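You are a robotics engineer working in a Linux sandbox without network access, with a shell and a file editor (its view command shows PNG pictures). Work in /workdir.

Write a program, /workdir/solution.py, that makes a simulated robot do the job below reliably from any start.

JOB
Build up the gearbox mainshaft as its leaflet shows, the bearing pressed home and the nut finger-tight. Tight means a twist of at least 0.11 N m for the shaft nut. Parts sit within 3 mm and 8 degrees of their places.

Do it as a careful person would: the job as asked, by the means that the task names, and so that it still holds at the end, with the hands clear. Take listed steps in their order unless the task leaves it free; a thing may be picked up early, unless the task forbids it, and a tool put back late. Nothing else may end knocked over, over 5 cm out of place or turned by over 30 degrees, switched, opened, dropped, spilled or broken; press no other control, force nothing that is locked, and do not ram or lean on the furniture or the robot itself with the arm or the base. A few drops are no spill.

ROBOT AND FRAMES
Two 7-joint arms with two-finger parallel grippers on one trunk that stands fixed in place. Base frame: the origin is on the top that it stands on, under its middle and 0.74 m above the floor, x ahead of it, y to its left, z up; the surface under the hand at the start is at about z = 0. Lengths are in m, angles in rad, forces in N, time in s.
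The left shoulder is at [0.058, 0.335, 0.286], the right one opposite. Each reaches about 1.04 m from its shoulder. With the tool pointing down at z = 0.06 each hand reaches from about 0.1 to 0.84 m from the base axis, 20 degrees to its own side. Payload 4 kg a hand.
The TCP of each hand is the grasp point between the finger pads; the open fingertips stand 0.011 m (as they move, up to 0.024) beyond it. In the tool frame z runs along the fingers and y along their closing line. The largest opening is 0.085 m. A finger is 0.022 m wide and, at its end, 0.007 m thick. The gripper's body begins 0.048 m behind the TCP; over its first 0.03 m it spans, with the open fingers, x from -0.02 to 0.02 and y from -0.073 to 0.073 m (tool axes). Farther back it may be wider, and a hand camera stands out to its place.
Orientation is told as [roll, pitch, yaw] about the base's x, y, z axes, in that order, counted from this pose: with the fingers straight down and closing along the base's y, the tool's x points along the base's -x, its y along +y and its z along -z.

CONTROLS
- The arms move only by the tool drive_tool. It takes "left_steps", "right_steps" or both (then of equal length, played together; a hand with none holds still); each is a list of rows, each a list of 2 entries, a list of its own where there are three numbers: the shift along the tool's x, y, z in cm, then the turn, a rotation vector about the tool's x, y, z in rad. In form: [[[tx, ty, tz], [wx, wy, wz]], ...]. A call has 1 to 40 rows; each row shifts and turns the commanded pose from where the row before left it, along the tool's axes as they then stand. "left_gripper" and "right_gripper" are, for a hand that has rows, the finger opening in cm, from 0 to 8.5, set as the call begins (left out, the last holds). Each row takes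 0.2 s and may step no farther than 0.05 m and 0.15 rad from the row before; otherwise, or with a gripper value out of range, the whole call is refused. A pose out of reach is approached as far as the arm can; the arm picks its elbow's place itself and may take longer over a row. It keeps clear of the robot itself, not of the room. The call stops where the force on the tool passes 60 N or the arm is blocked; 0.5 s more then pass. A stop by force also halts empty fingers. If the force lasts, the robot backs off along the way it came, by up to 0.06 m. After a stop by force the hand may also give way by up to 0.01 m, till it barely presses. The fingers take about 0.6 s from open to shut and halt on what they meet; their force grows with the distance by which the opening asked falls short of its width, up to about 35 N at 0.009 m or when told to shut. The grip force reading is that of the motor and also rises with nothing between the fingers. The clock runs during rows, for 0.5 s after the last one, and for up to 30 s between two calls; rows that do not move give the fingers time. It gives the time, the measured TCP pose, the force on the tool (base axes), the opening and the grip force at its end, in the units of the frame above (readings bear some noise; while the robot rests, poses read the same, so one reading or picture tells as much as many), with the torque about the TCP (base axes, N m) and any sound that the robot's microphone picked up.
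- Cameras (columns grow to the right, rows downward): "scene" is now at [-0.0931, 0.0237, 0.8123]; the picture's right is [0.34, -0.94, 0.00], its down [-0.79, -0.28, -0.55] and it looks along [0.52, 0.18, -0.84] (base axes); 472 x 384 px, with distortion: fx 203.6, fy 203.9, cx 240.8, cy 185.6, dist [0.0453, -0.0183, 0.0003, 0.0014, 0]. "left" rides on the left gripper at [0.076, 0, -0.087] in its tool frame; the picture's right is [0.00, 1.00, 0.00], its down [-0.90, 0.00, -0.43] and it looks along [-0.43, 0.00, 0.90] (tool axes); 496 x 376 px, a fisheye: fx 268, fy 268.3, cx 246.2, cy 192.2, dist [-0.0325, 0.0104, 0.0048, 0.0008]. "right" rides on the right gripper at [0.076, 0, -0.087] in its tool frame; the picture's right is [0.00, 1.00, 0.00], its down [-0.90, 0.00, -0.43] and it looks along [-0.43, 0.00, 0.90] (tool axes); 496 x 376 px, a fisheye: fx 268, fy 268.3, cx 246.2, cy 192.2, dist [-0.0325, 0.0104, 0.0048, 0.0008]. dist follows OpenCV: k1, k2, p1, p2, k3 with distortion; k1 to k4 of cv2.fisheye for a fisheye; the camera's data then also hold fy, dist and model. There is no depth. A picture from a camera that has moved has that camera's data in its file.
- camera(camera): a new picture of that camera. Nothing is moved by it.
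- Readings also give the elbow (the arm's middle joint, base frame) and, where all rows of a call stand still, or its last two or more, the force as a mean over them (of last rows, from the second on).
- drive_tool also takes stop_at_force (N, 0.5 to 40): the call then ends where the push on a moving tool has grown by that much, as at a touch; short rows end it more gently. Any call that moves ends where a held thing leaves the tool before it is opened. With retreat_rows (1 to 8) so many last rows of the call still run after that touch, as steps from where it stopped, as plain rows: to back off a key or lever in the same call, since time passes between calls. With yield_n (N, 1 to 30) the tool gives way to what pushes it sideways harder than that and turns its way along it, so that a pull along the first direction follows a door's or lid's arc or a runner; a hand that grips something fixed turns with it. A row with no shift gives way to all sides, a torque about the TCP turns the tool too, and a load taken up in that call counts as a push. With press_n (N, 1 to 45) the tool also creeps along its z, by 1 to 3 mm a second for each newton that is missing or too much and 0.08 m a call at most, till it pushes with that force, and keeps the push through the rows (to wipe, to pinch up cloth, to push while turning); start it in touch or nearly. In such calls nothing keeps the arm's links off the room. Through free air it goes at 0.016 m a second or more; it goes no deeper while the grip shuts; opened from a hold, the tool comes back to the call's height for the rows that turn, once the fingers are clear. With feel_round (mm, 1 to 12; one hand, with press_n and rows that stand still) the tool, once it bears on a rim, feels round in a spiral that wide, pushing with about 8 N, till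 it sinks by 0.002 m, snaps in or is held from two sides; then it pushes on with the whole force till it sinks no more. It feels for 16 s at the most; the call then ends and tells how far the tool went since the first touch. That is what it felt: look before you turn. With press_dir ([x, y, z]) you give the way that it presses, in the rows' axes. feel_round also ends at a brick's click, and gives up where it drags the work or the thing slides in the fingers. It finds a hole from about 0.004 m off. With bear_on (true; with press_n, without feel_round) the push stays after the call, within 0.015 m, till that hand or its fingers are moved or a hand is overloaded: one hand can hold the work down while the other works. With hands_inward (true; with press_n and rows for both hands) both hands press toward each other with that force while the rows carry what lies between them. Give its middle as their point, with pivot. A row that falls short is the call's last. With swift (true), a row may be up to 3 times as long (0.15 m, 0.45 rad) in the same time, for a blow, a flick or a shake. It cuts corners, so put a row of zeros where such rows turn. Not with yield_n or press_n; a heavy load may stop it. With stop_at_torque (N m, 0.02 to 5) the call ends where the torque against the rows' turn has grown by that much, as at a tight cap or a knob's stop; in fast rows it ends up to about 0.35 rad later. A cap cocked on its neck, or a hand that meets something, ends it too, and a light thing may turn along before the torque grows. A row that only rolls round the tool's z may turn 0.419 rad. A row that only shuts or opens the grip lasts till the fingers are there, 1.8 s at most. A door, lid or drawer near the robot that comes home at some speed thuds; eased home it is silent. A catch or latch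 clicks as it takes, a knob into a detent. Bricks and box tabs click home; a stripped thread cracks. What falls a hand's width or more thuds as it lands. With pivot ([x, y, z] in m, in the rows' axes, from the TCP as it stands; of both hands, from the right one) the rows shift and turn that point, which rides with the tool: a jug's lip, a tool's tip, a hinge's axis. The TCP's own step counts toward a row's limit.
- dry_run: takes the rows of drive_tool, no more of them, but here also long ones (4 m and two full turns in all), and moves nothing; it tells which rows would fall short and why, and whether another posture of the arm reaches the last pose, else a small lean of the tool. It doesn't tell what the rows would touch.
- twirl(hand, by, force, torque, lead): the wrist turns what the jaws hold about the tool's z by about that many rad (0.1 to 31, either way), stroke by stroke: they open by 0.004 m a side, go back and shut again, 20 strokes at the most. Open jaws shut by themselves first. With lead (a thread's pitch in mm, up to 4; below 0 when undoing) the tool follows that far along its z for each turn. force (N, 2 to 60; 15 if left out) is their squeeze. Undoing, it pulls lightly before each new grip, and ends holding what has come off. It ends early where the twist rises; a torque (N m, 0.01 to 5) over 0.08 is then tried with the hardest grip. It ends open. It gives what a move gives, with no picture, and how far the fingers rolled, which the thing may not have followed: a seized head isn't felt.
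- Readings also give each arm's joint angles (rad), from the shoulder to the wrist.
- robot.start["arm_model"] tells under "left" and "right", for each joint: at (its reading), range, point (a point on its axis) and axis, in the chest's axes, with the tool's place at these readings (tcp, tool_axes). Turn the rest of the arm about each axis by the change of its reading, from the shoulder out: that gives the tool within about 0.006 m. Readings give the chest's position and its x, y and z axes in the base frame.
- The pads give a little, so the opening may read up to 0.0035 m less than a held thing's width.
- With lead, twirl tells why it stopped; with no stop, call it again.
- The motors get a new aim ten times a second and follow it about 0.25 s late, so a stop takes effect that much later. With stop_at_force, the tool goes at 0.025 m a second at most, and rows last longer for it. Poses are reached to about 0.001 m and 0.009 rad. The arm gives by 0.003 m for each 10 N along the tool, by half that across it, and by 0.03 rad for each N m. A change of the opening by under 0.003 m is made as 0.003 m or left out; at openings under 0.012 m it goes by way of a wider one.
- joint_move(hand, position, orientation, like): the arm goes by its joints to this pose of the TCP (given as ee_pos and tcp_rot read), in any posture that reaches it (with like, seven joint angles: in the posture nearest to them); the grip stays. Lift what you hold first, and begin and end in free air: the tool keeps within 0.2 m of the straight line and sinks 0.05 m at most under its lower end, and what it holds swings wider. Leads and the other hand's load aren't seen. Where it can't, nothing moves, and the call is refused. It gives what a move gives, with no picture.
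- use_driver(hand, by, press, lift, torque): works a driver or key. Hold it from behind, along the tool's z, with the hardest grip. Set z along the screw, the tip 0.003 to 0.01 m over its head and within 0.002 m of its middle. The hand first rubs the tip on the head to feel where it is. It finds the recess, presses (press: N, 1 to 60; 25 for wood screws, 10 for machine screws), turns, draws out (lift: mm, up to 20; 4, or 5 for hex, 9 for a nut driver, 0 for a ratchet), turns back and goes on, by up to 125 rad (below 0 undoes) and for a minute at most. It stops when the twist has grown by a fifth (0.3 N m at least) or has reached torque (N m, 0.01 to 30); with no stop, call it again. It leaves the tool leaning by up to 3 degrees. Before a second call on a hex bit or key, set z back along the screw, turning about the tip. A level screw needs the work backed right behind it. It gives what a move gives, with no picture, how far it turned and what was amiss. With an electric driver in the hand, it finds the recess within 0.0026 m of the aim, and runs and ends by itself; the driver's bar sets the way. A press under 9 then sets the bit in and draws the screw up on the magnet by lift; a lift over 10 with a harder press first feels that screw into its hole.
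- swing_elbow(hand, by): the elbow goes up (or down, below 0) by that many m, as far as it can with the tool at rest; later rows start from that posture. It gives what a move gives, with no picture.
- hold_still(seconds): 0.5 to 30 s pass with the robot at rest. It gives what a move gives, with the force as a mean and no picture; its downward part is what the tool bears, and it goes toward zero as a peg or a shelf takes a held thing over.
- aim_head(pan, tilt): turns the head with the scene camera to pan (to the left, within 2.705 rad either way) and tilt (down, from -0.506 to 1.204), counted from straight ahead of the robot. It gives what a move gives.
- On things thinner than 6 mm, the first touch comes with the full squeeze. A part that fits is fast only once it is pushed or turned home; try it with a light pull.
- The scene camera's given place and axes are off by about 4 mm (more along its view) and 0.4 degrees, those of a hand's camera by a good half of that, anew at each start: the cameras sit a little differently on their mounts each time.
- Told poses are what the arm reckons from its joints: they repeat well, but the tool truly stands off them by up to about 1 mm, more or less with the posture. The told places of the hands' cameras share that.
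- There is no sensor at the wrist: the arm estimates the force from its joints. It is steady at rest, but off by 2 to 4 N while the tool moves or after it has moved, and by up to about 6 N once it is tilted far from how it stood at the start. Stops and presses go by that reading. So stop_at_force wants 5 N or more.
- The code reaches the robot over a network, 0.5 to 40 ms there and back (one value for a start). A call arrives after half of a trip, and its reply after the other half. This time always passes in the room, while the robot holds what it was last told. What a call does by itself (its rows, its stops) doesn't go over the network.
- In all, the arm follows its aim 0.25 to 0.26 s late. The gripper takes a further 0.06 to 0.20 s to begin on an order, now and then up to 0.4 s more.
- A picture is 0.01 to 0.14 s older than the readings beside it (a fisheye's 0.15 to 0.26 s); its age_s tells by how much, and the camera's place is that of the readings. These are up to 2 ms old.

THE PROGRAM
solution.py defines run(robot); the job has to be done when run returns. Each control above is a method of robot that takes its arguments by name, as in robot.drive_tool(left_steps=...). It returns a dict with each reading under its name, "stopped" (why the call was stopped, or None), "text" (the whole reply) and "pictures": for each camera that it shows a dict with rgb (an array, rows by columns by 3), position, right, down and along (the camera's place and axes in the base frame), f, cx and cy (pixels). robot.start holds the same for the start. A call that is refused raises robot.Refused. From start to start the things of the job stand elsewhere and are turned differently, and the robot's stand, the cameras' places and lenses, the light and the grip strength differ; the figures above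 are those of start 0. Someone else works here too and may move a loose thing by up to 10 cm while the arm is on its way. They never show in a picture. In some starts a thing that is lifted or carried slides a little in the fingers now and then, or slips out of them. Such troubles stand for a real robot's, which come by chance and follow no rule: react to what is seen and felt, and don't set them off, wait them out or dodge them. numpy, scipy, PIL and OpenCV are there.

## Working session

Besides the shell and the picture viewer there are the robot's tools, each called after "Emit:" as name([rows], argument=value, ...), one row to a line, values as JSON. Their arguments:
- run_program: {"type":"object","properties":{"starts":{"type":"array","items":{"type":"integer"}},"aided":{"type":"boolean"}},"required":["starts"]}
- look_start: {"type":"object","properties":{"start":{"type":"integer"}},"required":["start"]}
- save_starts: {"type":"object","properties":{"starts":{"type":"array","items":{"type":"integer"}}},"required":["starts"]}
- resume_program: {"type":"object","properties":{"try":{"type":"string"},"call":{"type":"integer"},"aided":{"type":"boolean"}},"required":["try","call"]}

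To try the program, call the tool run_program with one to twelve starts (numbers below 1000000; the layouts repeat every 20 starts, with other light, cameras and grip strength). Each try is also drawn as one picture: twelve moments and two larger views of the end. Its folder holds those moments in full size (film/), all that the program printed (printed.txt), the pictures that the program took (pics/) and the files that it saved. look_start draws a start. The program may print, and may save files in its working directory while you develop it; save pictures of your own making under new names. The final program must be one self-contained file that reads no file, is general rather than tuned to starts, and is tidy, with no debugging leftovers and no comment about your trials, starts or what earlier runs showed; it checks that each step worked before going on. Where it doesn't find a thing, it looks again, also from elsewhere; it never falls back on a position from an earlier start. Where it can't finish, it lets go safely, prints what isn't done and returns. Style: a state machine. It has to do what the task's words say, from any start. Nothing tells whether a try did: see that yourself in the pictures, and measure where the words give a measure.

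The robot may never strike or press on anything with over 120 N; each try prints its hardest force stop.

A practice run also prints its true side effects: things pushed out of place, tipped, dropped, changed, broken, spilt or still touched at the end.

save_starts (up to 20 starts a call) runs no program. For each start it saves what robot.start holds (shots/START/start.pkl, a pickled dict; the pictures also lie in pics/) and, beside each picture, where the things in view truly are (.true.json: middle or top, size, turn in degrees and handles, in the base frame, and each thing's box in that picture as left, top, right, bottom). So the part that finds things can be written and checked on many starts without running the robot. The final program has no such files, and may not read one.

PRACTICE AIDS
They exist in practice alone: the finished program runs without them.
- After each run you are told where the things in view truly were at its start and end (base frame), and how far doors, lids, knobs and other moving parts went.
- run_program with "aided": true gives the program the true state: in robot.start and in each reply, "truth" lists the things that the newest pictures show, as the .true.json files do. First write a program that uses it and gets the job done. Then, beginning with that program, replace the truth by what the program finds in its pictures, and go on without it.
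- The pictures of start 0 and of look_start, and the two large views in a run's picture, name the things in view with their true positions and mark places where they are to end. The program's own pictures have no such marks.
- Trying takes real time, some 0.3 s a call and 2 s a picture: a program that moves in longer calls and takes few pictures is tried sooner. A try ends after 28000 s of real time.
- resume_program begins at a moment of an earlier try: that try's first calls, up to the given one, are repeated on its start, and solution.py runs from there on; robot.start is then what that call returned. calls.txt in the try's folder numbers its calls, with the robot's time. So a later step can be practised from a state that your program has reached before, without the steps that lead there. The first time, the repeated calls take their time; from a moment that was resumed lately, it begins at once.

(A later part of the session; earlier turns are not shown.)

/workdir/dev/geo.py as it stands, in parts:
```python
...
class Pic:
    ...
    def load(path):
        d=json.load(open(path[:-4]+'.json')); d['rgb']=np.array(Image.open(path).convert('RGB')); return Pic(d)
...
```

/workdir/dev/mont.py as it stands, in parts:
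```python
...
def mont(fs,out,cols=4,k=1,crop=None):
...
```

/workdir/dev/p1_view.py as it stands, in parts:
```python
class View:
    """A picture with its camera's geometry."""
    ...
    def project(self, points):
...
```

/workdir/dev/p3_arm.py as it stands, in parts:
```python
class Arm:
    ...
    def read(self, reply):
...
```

Emit:
run_program(starts=[42,52,53,54,55,56,57,58,59], aided=true)

```text
start 42: the program ran to its end; ended at 185 s after 96 calls; force stops 0; side effects: none; picture: runs/014_start42/film.png
truly, at the start (base frame, m): thrust collar middle [0.385, 0.229, 0.015], turned -98.0 degrees; bronze bush middle [0.511, -0.203, 0.008], turned -94.0 degrees; large golden gear middle [0.354, 0.137, 0.019], turned -69.0 degrees; thrust collar middle [0.46, 0.173, 0.022], turned -90.0 degrees; double sliding gear middle [0.287, -0.192, 0.029], turned 77.0 degrees; thrust collar middle [0.361, -0.222, 0.015], turned -69.0 degrees; bronze bush middle [0.47, -0.07, 0.02], turned 97.0 degrees; black gear middle [0.384, -0.125, 0.019], turned -128.0 degrees; small splined gear middle [0.52, 0.115, 0.007], turned -9.0 degrees; thrust collar middle [0.46, -0.235, 0.022], turned -90.0 degrees; seal sleeve middle [0.268, 0.149, 0.017], turned -53.0 degrees; ball bearing middle [0.11, 0.052, 0.006], turned 126.0 degrees; shaft nut middle [0.484, 0.046, 0.018], turned -50.0 degrees; burnt armature middle [0.44, -0.354, 0.06], turned -90.0 degrees; gearbox mainshaft middle [0.365, 0.0, 0.104], turned -90.0 degrees; spark plug middle [0.487, 0.342, 0.048], turned -90.0 degrees
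truly, at the end (base frame, m): thrust collar middle [0.385, 0.229, 0.015], turned -98.0 degrees; bronze bush middle [0.511, -0.203, 0.008], turned -94.0 degrees; large golden gear middle [0.354, 0.137, 0.019], turned -69.0 degrees; thrust collar middle [0.46, 0.173, 0.022], turned -90.0 degrees; double sliding gear middle [0.287, -0.192, 0.029], turned 77.0 degrees; thrust collar middle [0.361, -0.222, 0.015], turned -69.0 degrees; bronze bush middle [0.47, -0.07, 0.02], turned 97.0 degrees; black gear middle [0.384, -0.125, 0.019], turned -128.0 degrees; small splined gear middle [0.52, 0.115, 0.007], turned -9.0 degrees; thrust collar middle [0.46, -0.235, 0.022], turned -90.0 degrees; seal sleeve middle [0.268, 0.149, 0.017], turned -53.0 degrees; ball bearing middle [0.11, 0.052, 0.006], turned 126.0 degrees; shaft nut middle [0.484, 0.046, 0.018], turned -50.0 degrees; burnt armature middle [0.44, -0.354, 0.06], turned -90.0 degrees; armature stand middle [0.44, -0.39, 0.015], turned -90.0 degrees; new armature middle [0.44, -0.426, 0.06], turned -90.0 degrees
mat [ 0.218 -0.256] [0.498 0.28 ] [0.358 0.012]
13 t 184.8 [0.365 0.    0.196]

start 52: the program ran to its end; ended at 182 s after 101 calls; force stops 0; side effects: none; picture: runs/014_start52/film.png
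truly, at the start (base frame, m): thrust collar middle [0.346, 0.478, 0.015], turned -69.0 degrees; bronze bush middle [0.404, 0.159, 0.02], turned 8.0 degrees; large golden gear middle [0.51, 0.232, 0.015], turned 141.0 degrees; thrust collar middle [0.46, 0.423, 0.022], turned -90.0 degrees; double sliding gear middle [0.277, 0.395, 0.029], turned 119.0 degrees; thrust collar middle [0.46, 0.077, 0.022], turned -90.0 degrees; bronze bush middle [0.201, 0.242, 0.013], turned 35.0 degrees; black gear middle [0.53, -0.017, 0.007], turned 170.0 degrees; small splined gear middle [0.266, 0.293, 0.019], turned 46.0 degrees; thrust collar middle [0.423, 0.015, 0.015], turned -91.0 degrees; seal sleeve middle [0.455, 0.139, 0.017], turned 54.0 degrees; ball bearing middle [0.377, 0.365, 0.018], turned 18.0 degrees; shaft nut middle [0.26, 0.205, 0.018], turned 59.0 degrees; burnt armature middle [0.44, -0.104, 0.06], turned -90.0 degrees; new armature middle [0.44, -0.176, 0.06], turned -90.0 degrees; end cover middle [0.295, -0.11, 0.014], turned -90.0 degrees
truly, at the end (base frame, m): thrust collar middle [0.346, 0.478, 0.015], turned -69.0 degrees; bronze bush middle [0.404, 0.159, 0.02], turned 8.0 degrees; large golden gear middle [0.51, 0.232, 0.015], turned 141.0 degrees; double sliding gear middle [0.277, 0.395, 0.029], turned 119.0 degrees; thrust collar middle [0.46, 0.077, 0.022], turned -90.0 degrees; bronze bush middle [0.201, 0.242, 0.013], turned 35.0 degrees; black gear middle [0.53, -0.017, 0.007], turned 170.0 degrees; small splined gear middle [0.266, 0.293, 0.019], turned 46.0 degrees; thrust collar middle [0.423, 0.015, 0.015], turned -91.0 degrees; seal sleeve middle [0.455, 0.139, 0.017], turned 54.0 degrees; ball bearing middle [0.377, 0.365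, 0.018], turned 18.0 degrees; shaft nut middle [0.26, 0.205, 0.018], turned 59.0 degrees; burnt armature middle [0.44, -0.104, 0.06], turned -90.0 degrees; armature stand middle [0.44, -0.14, 0.015], turned -90.0 degrees; new armature middle [0.44, -0.176, 0.06], turned -90.0 degrees; end cover middle [0.295, -0.11, 0.014], turned -90.0 degrees
mat [ 0.222 -0.004] [0.498 0.528] [0.36  0.262]
13 t 182.3 [0.365 0.25  0.196]

start 53: the program ran to its end; ended at 192 s after 101 calls; force stops 0; side effects: none; picture: runs/014_start53/film.png
truly, at the start (base frame, m): thrust collar middle [0.343, 0.455, 0.015], turned -86.0 degrees; bronze bush middle [0.205, 0.265, 0.02], turned -150.0 degrees; large golden gear middle [0.344, 0.358, 0.019], turned 108.0 degrees; thrust collar middle [0.41, 0.423, 0.022], turned -90.0 degrees; double sliding gear middle [0.436, 0.197, 0.029], turned 134.0 degrees; thrust collar middle [0.355, 0.015, 0.015], turned -82.0 degrees; bronze bush middle [0.258, 0.395, 0.02], turned 20.0 degrees; black gear middle [0.476, -0.028, 0.007], turned 49.0 degrees; small splined gear middle [0.244, 0.052, 0.019], turned 98.0 degrees; thrust collar middle [0.312, 0.075, 0.015], turned -82.0 degrees; seal sleeve middle [0.209, 0.176, 0.017], turned -69.0 degrees; ball bearing middle [0.149, 0.126, 0.012], turned 111.0 degrees; shaft nut middle [0.279, 0.128, 0.018], turned 6.0 degrees; spark plug middle [0.437, 0.592, 0.048], turned -90.0 degrees; dowel pin middle [0.437, 0.63, 0.021], turned -90.0 degrees; dowel pin middle [0.437, 0.668, 0.021], turned -90.0 degrees
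truly, at the end (base frame, m): thrust collar middle [0.343, 0.455, 0.015], turned -86.0 degrees; bronze bush middle [0.205, 0.265, 0.02], turned -150.0 degrees; large golden gear middle [0.344, 0.358, 0.019], turned 108.0 degrees; thrust collar middle [0.41, 0.423, 0.022], turned -90.0 degrees; double sliding gear middle [0.436, 0.197, 0.029], turned 134.0 degrees; thrust collar middle [0.355, 0.015, 0.015], turned -82.0 degrees; bronze bush middle [0.258, 0.395, 0.02], turned 20.0 degrees; black gear middle [0.476, -0.028, 0.007], turned 49.0 degrees; small splined gear middle [0.244, 0.052, 0.019], turned 98.0 degrees; thrust collar middle [0.312, 0.075, 0.015], turned -82.0 degrees; seal sleeve middle [0.209, 0.176, 0.017], turned -69.0 degrees; ball bearing middle [0.149, 0.126, 0.012], turned 111.0 degrees; shaft nut middle [0.279, 0.128, 0.018], turned 6.0 degrees; burnt armature middle [0.39, -0.104, 0.06], turned -90.0 degrees; armature stand middle [0.39, -0.14, 0.015], turned -90.0 degrees; new armature middle [0.39, -0.176, 0.06], turned -90.0 degrees
mat [ 0.158 -0.016] [0.434 0.508] [0.296 0.246]
13 t 192.3 [0.315 0.25  0.196]

start 54: the program ran to its end; ended at 173 s after 88 calls; force stops 0; side effects: none; picture: runs/014_start54/film.png
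truly, at the start (base frame, m): thrust collar middle [0.36, 0.485, 0.022], turned -87.0 degrees; bronze bush middle [0.224, 0.415, 0.02], turned 180.0 degrees; large golden gear middle [0.291, 0.435, 0.019], turned -8.0 degrees; thrust collar middle [0.333, 0.352, 0.015], turned -56.0 degrees; double sliding gear middle [0.272, 0.088, 0.029], turned 67.0 degrees; thrust collar middle [0.353, 0.143, 0.015], turned -103.0 degrees; bronze bush middle [0.376, 0.222, 0.02], turned 129.0 degrees; black gear middle [0.121, 0.242, 0.019], turned 70.0 degrees; small splined gear middle [0.082, 0.045, 0.007], turned -4.0 degrees; thrust collar middle [0.36, 0.015, 0.022], turned -90.0 degrees; seal sleeve middle [0.42, 0.309, 0.005], turned 122.0 degrees; ball bearing middle [0.204, 0.347, 0.018], turned 92.0 degrees; shaft nut middle [0.148, 0.08, 0.018], turned -107.0 degrees; spark plug middle [0.387, 0.592, 0.048], turned -90.0 degrees; dowel pin middle [0.387, 0.63, 0.021], turned -90.0 degrees; pin stand middle [0.387, 0.63, 0.012], turned -90.0 degrees
truly, at the end (base frame, m): thrust collar middle [0.36, 0.485, 0.022], turned -87.0 degrees; bronze bush middle [0.224, 0.415, 0.02], turned 180.0 degrees; large golden gear middle [0.291, 0.435, 0.019], turned -8.0 degrees; thrust collar middle [0.333, 0.352, 0.015], turned -56.0 degrees; double sliding gear middle [0.272, 0.088, 0.029], turned 67.0 degrees; thrust collar middle [0.353, 0.143, 0.015], turned -103.0 degrees; bronze bush middle [0.376, 0.222, 0.02], turned 129.0 degrees; black gear middle [0.121, 0.242, 0.019], turned 70.0 degrees; small splined gear middle [0.082, 0.045, 0.007], turned -4.0 degrees; thrust collar middle [0.36, 0.015, 0.022], turned -90.0 degrees; seal sleeve middle [0.42, 0.309, 0.005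], turned 122.0 degrees; ball bearing middle [0.168, 0.293, 0.018], turned 95.0 degrees; shaft nut middle [0.148, 0.08, 0.018], turned -107.0 degrees; burnt armature middle [0.34, -0.104, 0.06], turned -90.0 degrees; armature stand middle [0.34, -0.14, 0.015], turned -90.0 degrees; new armature middle [0.34, -0.176, 0.06], turned -90.0 degrees
mat [ 0.114 -0.012] [0.378 0.504] [0.246 0.246]
13 t 173.1 [0.265 0.25  0.196]

start 55: the program ran to its end; ended at 155 s after 92 calls; force stops 0; side effects: none; picture: runs/014_start55/film.png
truly, at the start (base frame, m): thrust collar middle [0.356, 0.608, 0.015], turned -94.0 degrees; bronze bush middle [0.149, 0.604, 0.008], turned -135.0 degrees; large golden gear middle [0.196, 0.708, 0.007], turned 23.0 degrees; thrust collar middle [0.371, 0.553, 0.015], turned -56.0 degrees; double sliding gear middle [0.146, 0.454, 0.022], turned 71.0 degrees; thrust collar middle [0.359, 0.251, 0.015], turned -99.0 degrees; bronze bush middle [0.35, 0.307, 0.02], turned -120.0 degrees; black gear middle [0.421, 0.417, 0.019], turned -31.0 degrees; small splined gear middle [0.465, 0.135, 0.007], turned 26.0 degrees; thrust collar middle [0.356, 0.187, 0.015], turned -84.0 degrees; seal sleeve middle [0.479, 0.238, 0.005], turned 95.0 degrees; ball bearing middle [0.295, 0.571, 0.018], turned 81.0 degrees; shaft nut middle [0.266, 0.313, 0.018], turned 44.0 degrees; burnt armature middle [0.39, 0.046, 0.06], turned -90.0 degrees; new armature middle [0.39, -0.026, 0.06], turned -90.0 degrees; spark plug middle [0.437, 0.742, 0.048], turned -90.0 degrees
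truly, at the end (base frame, m): large golden gear middle [0.196, 0.708, 0.007], turned 23.0 degrees; double sliding gear middle [0.146, 0.454, 0.022], turned 71.0 degrees; thrust collar middle [0.359, 0.251, 0.015], turned -99.0 degrees; bronze bush middle [0.35, 0.307, 0.02], turned -120.0 degrees; black gear middle [0.421, 0.417, 0.019], turned -31.0 degrees; small splined gear middle [0.465, 0.135, 0.007], turned 26.0 degrees; thrust collar middle [0.356, 0.187, 0.015], turned -84.0 degrees; seal sleeve middle [0.479, 0.238, 0.005], turned 95.0 degrees; shaft nut middle [0.266, 0.313, 0.018], turned 44.0 degrees; burnt armature middle [0.39, 0.046, 0.06], turned -90.0 degrees; armature stand middle [0.39, 0.01, 0.015], turned -90.0 degrees; new armature middle [0.39, -0.026, 0.06], turned -90.0 degrees; end cover middle [0.245, 0.04, 0.014], turned -90.0 degrees; brush plate middle [0.245, -0.055, 0.006], turned -90.0 degrees; mainshaft leaflet middle [0.611, 0.405, 0.133], turned -89.0 degrees; gearbox mainshaft middle [0.315, 0.4, 0.104], turned -90.0 degrees
park       r t=8.7 p=[ 323.8 -425.7  360.6] err=[0. 0. 0.] rerr=[0. 0. 0.] F=[1.  2.6 2.7] Tz=0.04 gap=0.0851 roll=0.72 stopped in row 24 (right hand): the arm was blocked (forearm on something outside); the commanded pose is now the measured one ['the right forearm leant on something, up to 40 N', 'hardest press of base, trunk or arm so far: 32 N', 'stops so far: 1']
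mat [0.166 0.132] [0.434 0.652] [0.3   0.392]
13 t 155.2 [0.315 0.4   0.196]

start 56: the program ran to its end; ended at 181 s after 96 calls; force stops 0; side effects: none; picture: runs/014_start56/film.png
truly, at the start (base frame, m): thrust collar middle [0.36, 0.485, 0.022], turned -90.0 degrees; bronze bush middle [0.173, 0.292, 0.02], turned -109.0 degrees; large golden gear middle [0.131, 0.45, 0.019], turned 145.0 degrees; thrust collar middle [0.3, 0.378, 0.015], turned -85.0 degrees; double sliding gear middle [0.256, 0.461, 0.029], turned 99.0 degrees; thrust collar middle [0.309, 0.13, 0.015], turned -120.0 degrees; bronze bush middle [0.408, -0.02, 0.008], turned 125.0 degrees; black gear middle [0.279, 0.045, 0.019], turned -173.0 degrees; small splined gear middle [0.168, 0.139, 0.019], turned -50.0 degrees; thrust collar middle [0.36, 0.015, 0.022], turned -90.0 degrees; seal sleeve middle [0.178, -0.017, 0.017], turned 148.0 degrees; ball bearing middle [0.362, 0.326, 0.018], turned -100.0 degrees; shaft nut middle [0.158, 0.049, 0.018], turned -86.0 degrees; spark plug middle [0.387, 0.592, 0.048], turned -90.0 degrees; burnt armature middle [0.34, -0.104, 0.06], turned -90.0 degrees; dowel pin middle [0.387, 0.63, 0.021], turned -90.0 degrees
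truly, at the end (base frame, m): thrust collar middle [0.36, 0.485, 0.022], turned -90.0 degrees; bronze bush middle [0.173, 0.292, 0.02], turned -109.0 degrees; large golden gear middle [0.131, 0.45, 0.019], turned 145.0 degrees; thrust collar middle [0.217, 0.409, 0.015], turned -86.0 degrees; double sliding gear middle [0.256, 0.461, 0.029], turned 99.0 degrees; thrust collar middle [0.309, 0.13, 0.015], turned -120.0 degrees; bronze bush middle [0.408, -0.02, 0.008], turned 125.0 degrees; black gear middle [0.279, 0.045, 0.019], turned -173.0 degrees; small splined gear middle [0.168, 0.139, 0.019], turned -50.0 degrees; thrust collar middle [0.36, 0.015, 0.022], turned -90.0 degrees; ball bearing middle [0.362, 0.326, 0.018], turned -100.0 degrees; shaft nut middle [0.158, 0.049, 0.018], turned -86.0 degrees; burnt armature middle [0.34, -0.104, 0.06], turned -90.0 degrees; armature stand middle [0.34, -0.14, 0.015], turned -90.0 degrees; new armature middle [0.34, -0.176, 0.06], turned -90.0 degrees; end cover middle [0.195, -0.11, 0.014], turned -90.0 degrees
mat [ 0.114 -0.012] [0.394 0.52 ] [0.254 0.254]
13 t 180.8 [0.265 0.25  0.196]

start 57: the program ran to its end; ended at 196 s after 101 calls; force stops 0; side effects: none; picture: runs/014_start57/film.png
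truly, at the start (base frame, m): thrust collar middle [0.41, 0.585, 0.022], turned -90.0 degrees; bronze bush middle [0.431, 0.341, 0.02], turned -29.0 degrees; large golden gear middle [0.295, 0.515, 0.019], turned -158.0 degrees; thrust collar middle [0.356, 0.439, 0.015], turned -91.0 degrees; double sliding gear middle [0.494, 0.622, 0.017], turned -56.0 degrees; thrust collar middle [0.41, 0.177, 0.022], turned -90.0 degrees; bronze bush middle [0.186, 0.354, 0.02], turned -60.0 degrees; black gear middle [0.148, 0.18, 0.014], turned -115.0 degrees; small splined gear middle [0.327, 0.144, 0.019], turned -88.0 degrees; thrust collar middle [0.41, 0.115, 0.022], turned -90.0 degrees; seal sleeve middle [0.453, 0.253, 0.011], turned 54.0 degrees; ball bearing middle [0.321, 0.206, 0.018], turned 25.0 degrees; shaft nut middle [0.412, 0.473, 0.018], turned 134.0 degrees; burnt armature middle [0.39, -0.004, 0.06], turned -90.0 degrees; new armature middle [0.39, -0.076, 0.06], turned -90.0 degrees; armature stand middle [0.39, -0.04, 0.015], turned -90.0 degrees
truly, at the end (base frame, m): thrust collar middle [0.41, 0.585, 0.022], turned -90.0 degrees; bronze bush middle [0.431, 0.341, 0.02], turned -29.0 degrees; large golden gear middle [0.295, 0.515, 0.019], turned -158.0 degrees; thrust collar middle [0.367, 0.509, 0.015], turned -91.0 degrees; double sliding gear middle [0.494, 0.622, 0.017], turned -56.0 degrees; thrust collar middle [0.41, 0.177, 0.022], turned -90.0 degrees; bronze bush middle [0.186, 0.354, 0.02], turned -60.0 degrees; black gear middle [0.148, 0.18, 0.014], turned -115.0 degrees; small splined gear middle [0.327, 0.144, 0.019], turned -88.0 degrees; thrust collar middle [0.41, 0.115, 0.022], turned -90.0 degrees; seal sleeve middle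 [0.453, 0.253, 0.011], turned 54.0 degrees; ball bearing middle [0.321, 0.206, 0.018], turned 25.0 degrees; shaft nut middle [0.412, 0.473, 0.018], turned 134.0 degrees; burnt armature middle [0.39, -0.004, 0.06], turned -90.0 degrees; armature stand middle [0.39, -0.04, 0.015], turned -90.0 degrees; new armature middle [0.39, -0.076, 0.06], turned -90.0 degrees
mat [0.166 0.08 ] [0.446 0.608] [0.306 0.344]
13 t 195.9 [0.315 0.35  0.196]

start 58: the program ran to its end; ended at 185 s after 102 calls; force stops 0; side effects: none; picture: runs/014_start58/film.png
truly, at the start (base frame, m): thrust collar middle [0.371, 0.222, 0.015], turned -75.0 degrees; bronze bush middle [0.415, 0.149, 0.02], turned -87.0 degrees; large golden gear middle [0.334, -0.137, 0.019], turned -49.0 degrees; thrust collar middle [0.35, 0.126, 0.015], turned -77.0 degrees; double sliding gear middle [0.191, -0.134, 0.02], turned -136.0 degrees; thrust collar middle [0.427, -0.107, 0.015], turned -119.0 degrees; bronze bush middle [0.262, -0.067, 0.02], turned 15.0 degrees; black gear middle [0.343, -0.252, 0.019], turned -172.0 degrees; small splined gear middle [0.278, 0.107, 0.019], turned 17.0 degrees; thrust collar middle [0.409, -0.194, 0.015], turned -82.0 degrees; seal sleeve middle [0.627, -0.192, 0.005], turned 5.0 degrees; ball bearing middle [0.354, 0.336, 0.014], turned -102.0 degrees; shaft nut middle [0.274, 0.032, 0.018], turned -89.0 degrees; burnt armature middle [0.44, -0.354, 0.06], turned -90.0 degrees; gearbox mainshaft middle [0.365, 0.0, 0.104], turned -90.0 degrees; new armature middle [0.44, -0.426, 0.06], turned -90.0 degrees
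truly, at the end (base frame, m): thrust collar middle [0.371, 0.222, 0.015], turned -75.0 degrees; bronze bush middle [0.415, 0.149, 0.02], turned -87.0 degrees; large golden gear middle [0.334, -0.137, 0.019], turned -49.0 degrees; thrust collar middle [0.35, 0.126, 0.015], turned -77.0 degrees; double sliding gear middle [0.191, -0.134, 0.02], turned -136.0 degrees; thrust collar middle [0.427, -0.107, 0.015], turned -119.0 degrees; bronze bush middle [0.262, -0.067, 0.02], turned 15.0 degrees; black gear middle [0.343, -0.252, 0.019], turned -172.0 degrees; small splined gear middle [0.278, 0.107, 0.019], turned 17.0 degrees; thrust collar middle [0.409, -0.194, 0.015], turned -82.0 degrees; seal sleeve middle [0.627, -0.192, 0.005], turned 5.0 degrees; ball bearing middle [0.354, 0.336, 0.014], turned -102.0 degrees; shaft nut middle [0.274, 0.032, 0.018], turned -89.0 degrees; end cover middle [0.295, -0.36, 0.014], turned -90.0 degrees; burnt armature middle [0.44, -0.354, 0.06], turned -90.0 degrees; armature stand middle [0.44, -0.39, 0.015], turned -90.0 degrees
mat [ 0.218 -0.268] [0.494 0.268] [0.356 0.   ]
13 t 185.1 [0.365 0.    0.196]

start 59: the program ran to its end; ended at 215 s after 106 calls; force stops 0; side effects: none; picture: runs/014_start59/film.png
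truly, at the start (base frame, m): thrust collar middle [0.31, 0.22, 0.015], turned -75.0 degrees; bronze bush middle [0.13, 0.129, 0.008], turned -112.0 degrees; large golden gear middle [0.437, 0.01, 0.019], turned -151.0 degrees; thrust collar middle [0.341, 0.144, 0.015], turned -115.0 degrees; double sliding gear middle [0.313, -0.07, 0.029], turned 43.0 degrees; thrust collar middle [0.399, -0.074, 0.015], turned -79.0 degrees; bronze bush middle [0.397, -0.245, 0.008], turned -114.0 degrees; black gear middle [0.176, -0.186, 0.019], turned -123.0 degrees; small splined gear middle [0.211, 0.137, 0.019], turned 14.0 degrees; thrust collar middle [0.374, -0.177, 0.015], turned -101.0 degrees; seal sleeve middle [0.213, -0.014, 0.017], turned 5.0 degrees; ball bearing middle [0.363, 0.366, 0.013], turned -47.0 degrees; shaft nut middle [0.307, -0.174, 0.018], turned -34.0 degrees; burnt armature middle [0.39, -0.304, 0.06], turned -90.0 degrees; new armature middle [0.39, -0.376, 0.06], turned -90.0 degrees; armature stand middle [0.39, -0.34, 0.015], turned -90.0 degrees
truly, at the end (base frame, m): thrust collar middle [0.31, 0.22, 0.015], turned -75.0 degrees; bronze bush middle [0.13, 0.129, 0.008], turned -112.0 degrees; large golden gear middle [0.437, 0.01, 0.019], turned -151.0 degrees; thrust collar middle [0.341, 0.144, 0.015], turned -115.0 degrees; double sliding gear middle [0.313, -0.07, 0.029], turned 43.0 degrees; thrust collar middle [0.399, -0.074, 0.015], turned -79.0 degrees; bronze bush middle [0.397, -0.245, 0.008], turned -114.0 degrees; black gear middle [0.176, -0.186, 0.019], turned -123.0 degrees; small splined gear middle [0.211, 0.137, 0.019], turned 14.0 degrees; thrust collar middle [0.374, -0.177, 0.015], turned -101.0 degrees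; seal sleeve middle [0.213, -0.014, 0.017], turned 5.0 degrees; ball bearing middle [0.363, 0.366, 0.013], turned -47.0 degrees; shaft nut middle [0.307, -0.174, 0.018], turned -34.0 degrees; burnt armature middle [0.39, -0.304, 0.06], turned -90.0 degrees; armature stand middle [0.39, -0.34, 0.015], turned -90.0 degrees; new armature middle [0.39, -0.376, 0.06], turned -90.0 degrees
mat [ 0.178 -0.224] [0.446 0.308] [0.312 0.042]
13 t 215.3 [0.315 0.05  0.196]
```

```bash
ls /workdir/runs | tr '\n' ' '
```

```text
002_start1 003_start3 004_start3 005_start3 006_start0 007_start0 008_start2 009_start2 010_start2 011_start20 011_start21 011_start22 011_start23 012_start41 012_start43 013_start40 013_start44 013_start45 013_start46 013_start47 013_start48 013_start49 013_start50 013_start51 014_start42 014_start52 014_start53 014_start54 014_start55 014_start56 014_start57 014_start58 014_start59 
```

```bash
cd /workdir; ls runs/014_start55/film; python - <<'E'
from dev.mont import mont
import glob
f=sorted(glob.glob('runs/014_start55/film/*'))
p=sorted(glob.glob('runs/014_start55/pics/*.png'))
mont([f[0],f[1],p[3],p[4]],'pics/m.png',2,1.0)
E
```

```text
00_0s.png
01_10s.png
02_23s.png
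03_37s.png
04_50s.png
05_63s.png
06_72s.png
07_88s.png
08_109s.png
09_124s.png
10_143s.png
11_155s.png
```

View /workdir/pics/m.png

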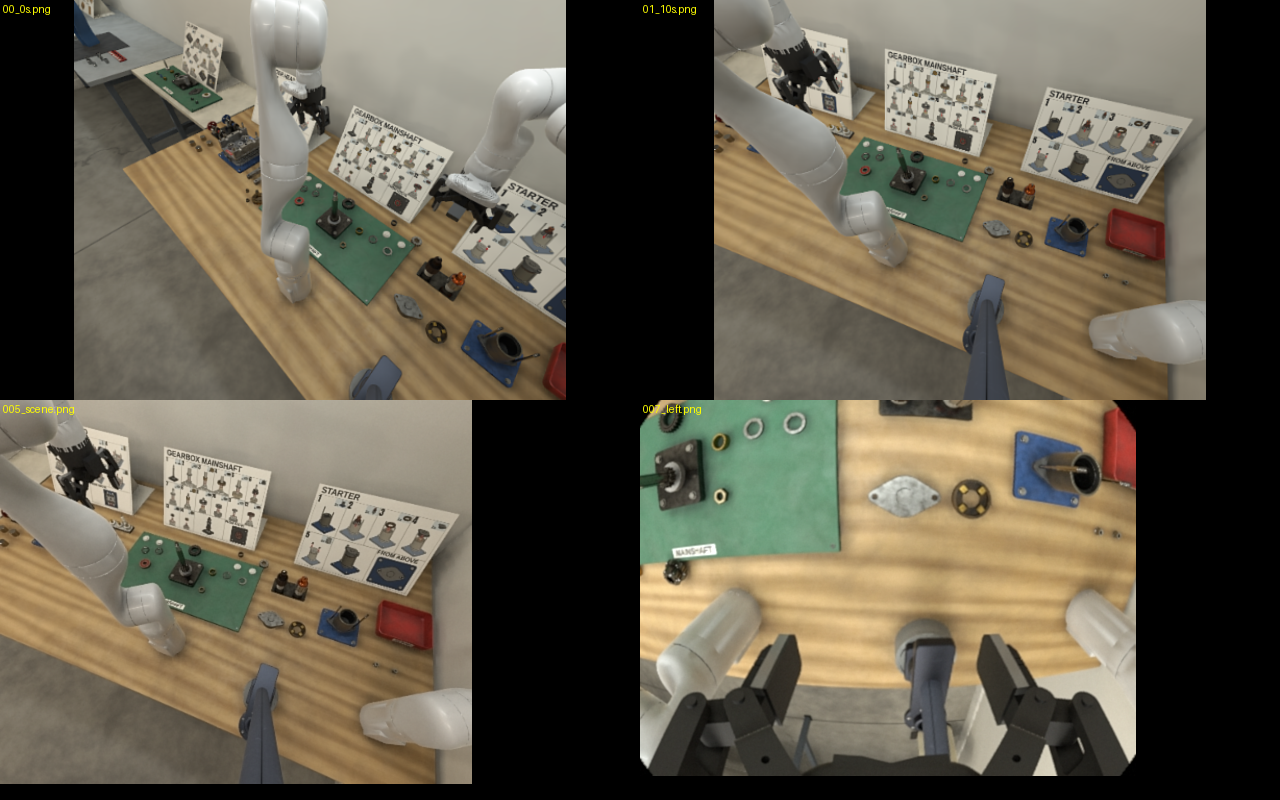

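```bash
cd /workdir; cat > dev/ds.py <<'E'
import pickle,glob,numpy as np,cv2,os
from PIL import Image,ImageDraw
np.set_printoptions(precision=4,suppress=True,linewidth=200)
def src(*names):
    return '\n'.join(open(f'/workdir/dev/{n}.py').read() for n in names)
def log(s):
    return pickle.load(open(sorted(glob.glob(f'/workdir/runs/*_start{s}/log.pkl'))[-1],'rb'))
NAMES=['thrust collar','bronze bush','large golden gear','double sliding gear','black gear','small splined gear','ball bearing','seal sleeve','shaft nut']
def fresh(e):
    t=e['tag'][1]; c=[u for u in e['truth'] if u['name']==t['name'] and np.linalg.norm(np.array(u['centre'])-t['centre'])<0.003]
    return c[0] if c else None
def grid(ims,cols,out='pics/m.png',labels=None):
    h=max(i.shape[0] for i in ims);w=max(i.shape[1] for i in ims)
    W=Image.new('RGB',(w*cols,h*((len(ims)+cols-1)//cols)))
    for n,i in enumerate(ims):
        im=Image.fromarray(np.clip(i,0,255).astype(np.uint8)).convert('RGB')
        if labels: ImageDraw.Draw(im).text((2,2),labels[n],fill=(255,255,0))
        W.paste(im,((n%cols)*w,(n//cols)*h))
    W.save('/workdir/'+out)
def rect(v,c,half,n,yaw=0,img=None):
    a=np.linspace(-half,half,n); ex=np.array([np.cos(yaw),np.sin(yaw),0]); ey=np.array([np.sin(yaw),-np.cos(yaw),0])
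    uv=v.project(np.array(c)+a[None,:,None]*ex+a[:,None,None]*ey).astype(np.float32)
    return cv2.remap(v.rgb if img is None else img,uv[...,0],uv[...,1],cv2.INTER_CUBIC)
E
cat > dev/v1.py <<'E'
from ds import *
exec(src('p0_head','p1_view'))
import sys
want=sys.argv[1].split(','); tag=sys.argv[2]; half=float(sys.argv[3]); n=int(sys.argv[4]); cols=int(sys.argv[5]); mx=int(sys.argv[6])
out={w:[] for w in want}
for s in range(40,60):
    for e in log(s):
        if e['tag'][0]==tag:
            t=fresh(e)
            for w in want:
                if t and w in t['name'] and t['tilt']==0:
                    out[w].append((rect(View(e['pic']),t['centre'][:2]+[t['foot_top_z'][1]],half,n,np.radians(t['yaw'])),f"{s} {t['foot_top_z'][0]}"))
L=[x for w in want for x in out[w][:mx]]
grid([x[0] for x in L],cols,labels=[x[1] for x in L])
E
cd dev; python v1.py double,small hover 0.033 280 7 14
```

```text
(no output)
```

View /workdir/pics/m.png

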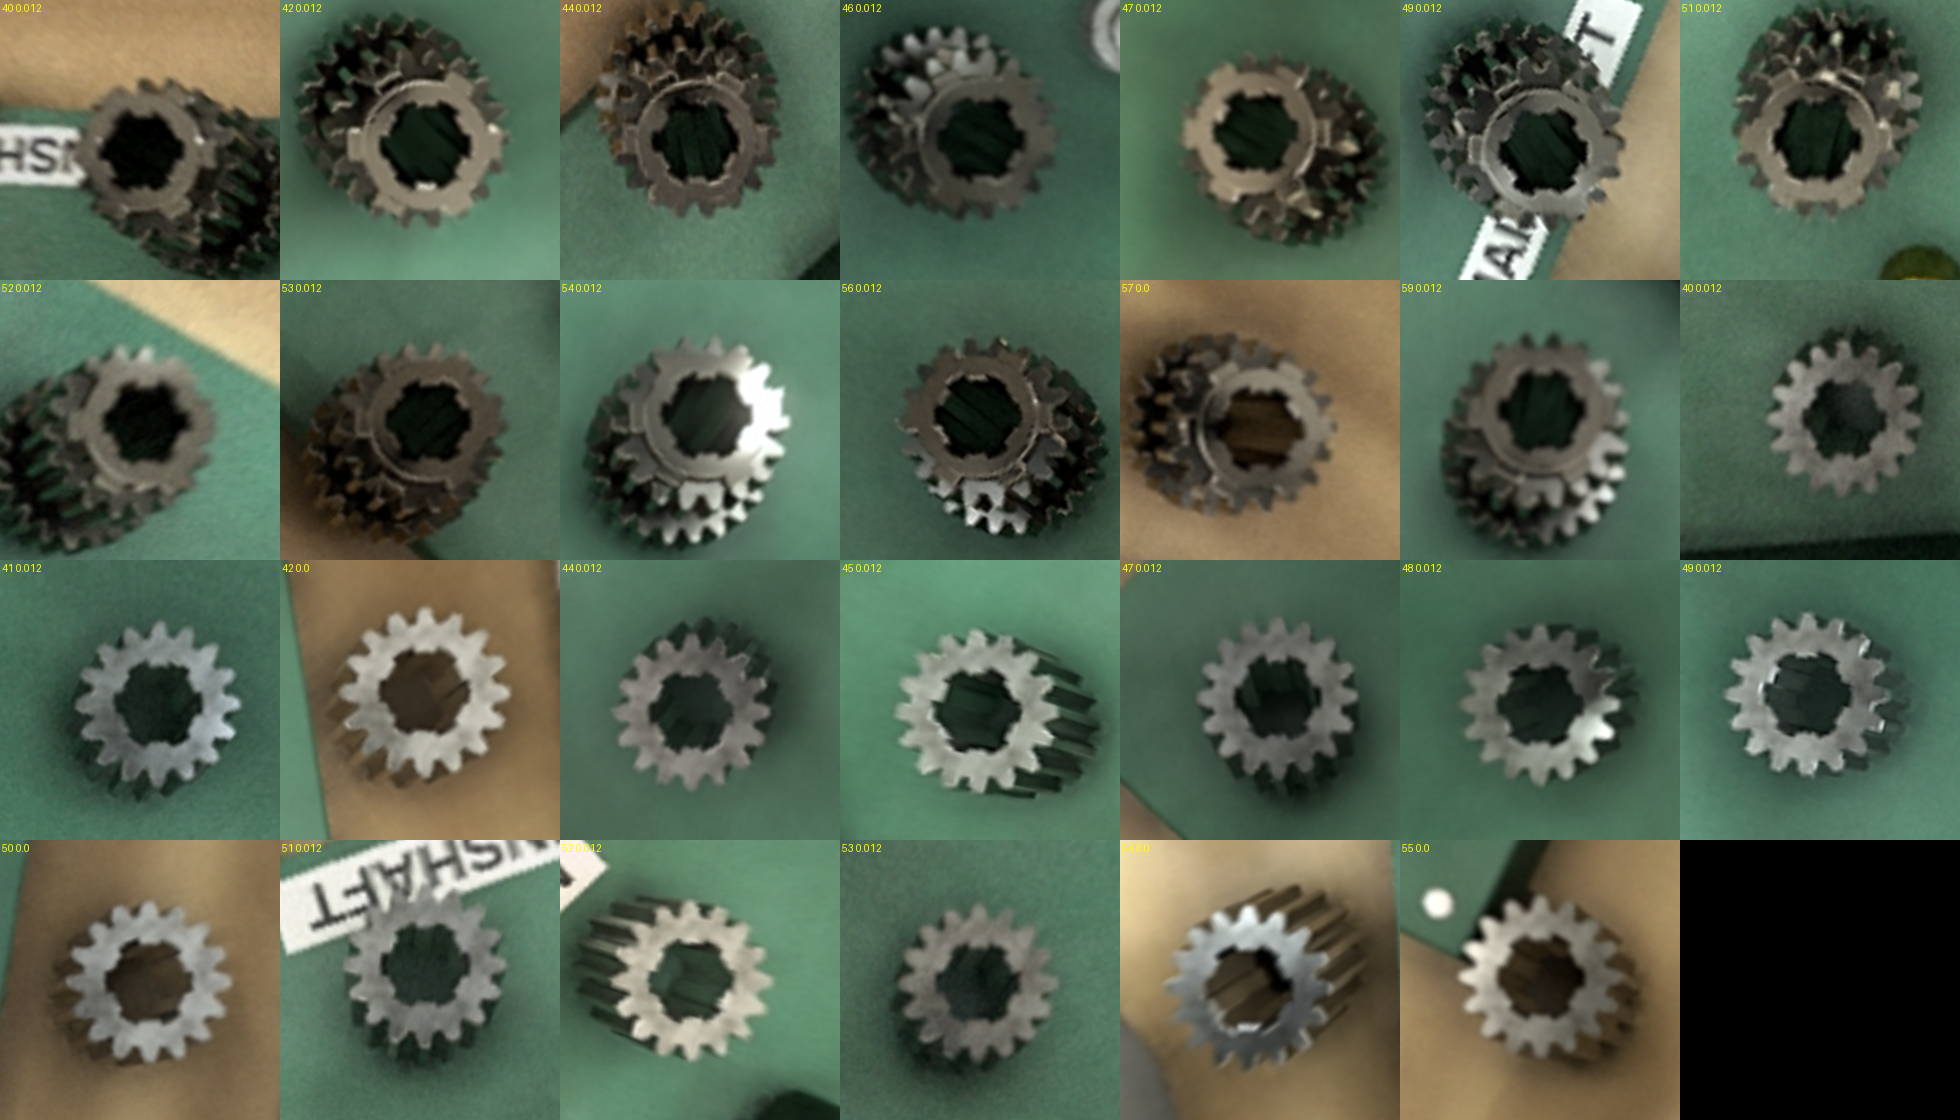

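```bash
cd /workdir/dev; python - <<'E'
from ds import *
exec(src('p0_head','p1_view'))
rng=np.random.default_rng(0)
out={w:[] for w in NAMES+['tip']}
for s in range(40,60):
    for e in log(s):
        if e['tag'][0]=='hover':
            t=fresh(e)
            if t and t['tilt']==0:
                half=0.036 if 'gear' in t['name'] else 0.026
                out[t['name']].append((t['foot_top_z'][0],rect(View(e['pic']),t['centre'][:2]+[t['foot_top_z'][1]],half,160,np.radians(t['yaw'])),f"{s} {t['foot_top_z'][0]}"))
        if e['tag'][0]=='tip': out['tip'].append((0,rect(View(e['pic']),e['tag'][1],0.026,160,0),f"{s}"))
L=[]
for w in ['thrust collar','bronze bush','large golden gear','black gear','ball bearing','seal sleeve','shaft nut','tip']:
    o=out[w]; a=[x for x in o if x[0]!=0.012]; b=[x for x in o if x[0]==0.012]
    a=[a[i] for i in rng.permutation(len(a))]; b=[b[i] for i in rng.permutation(len(b))]
    L+=(a[:5]+b+a[5:])[:12]
grid([x[1] for x in L],12,labels=[x[2] for x in L])
E
```

```text
(no output)
```

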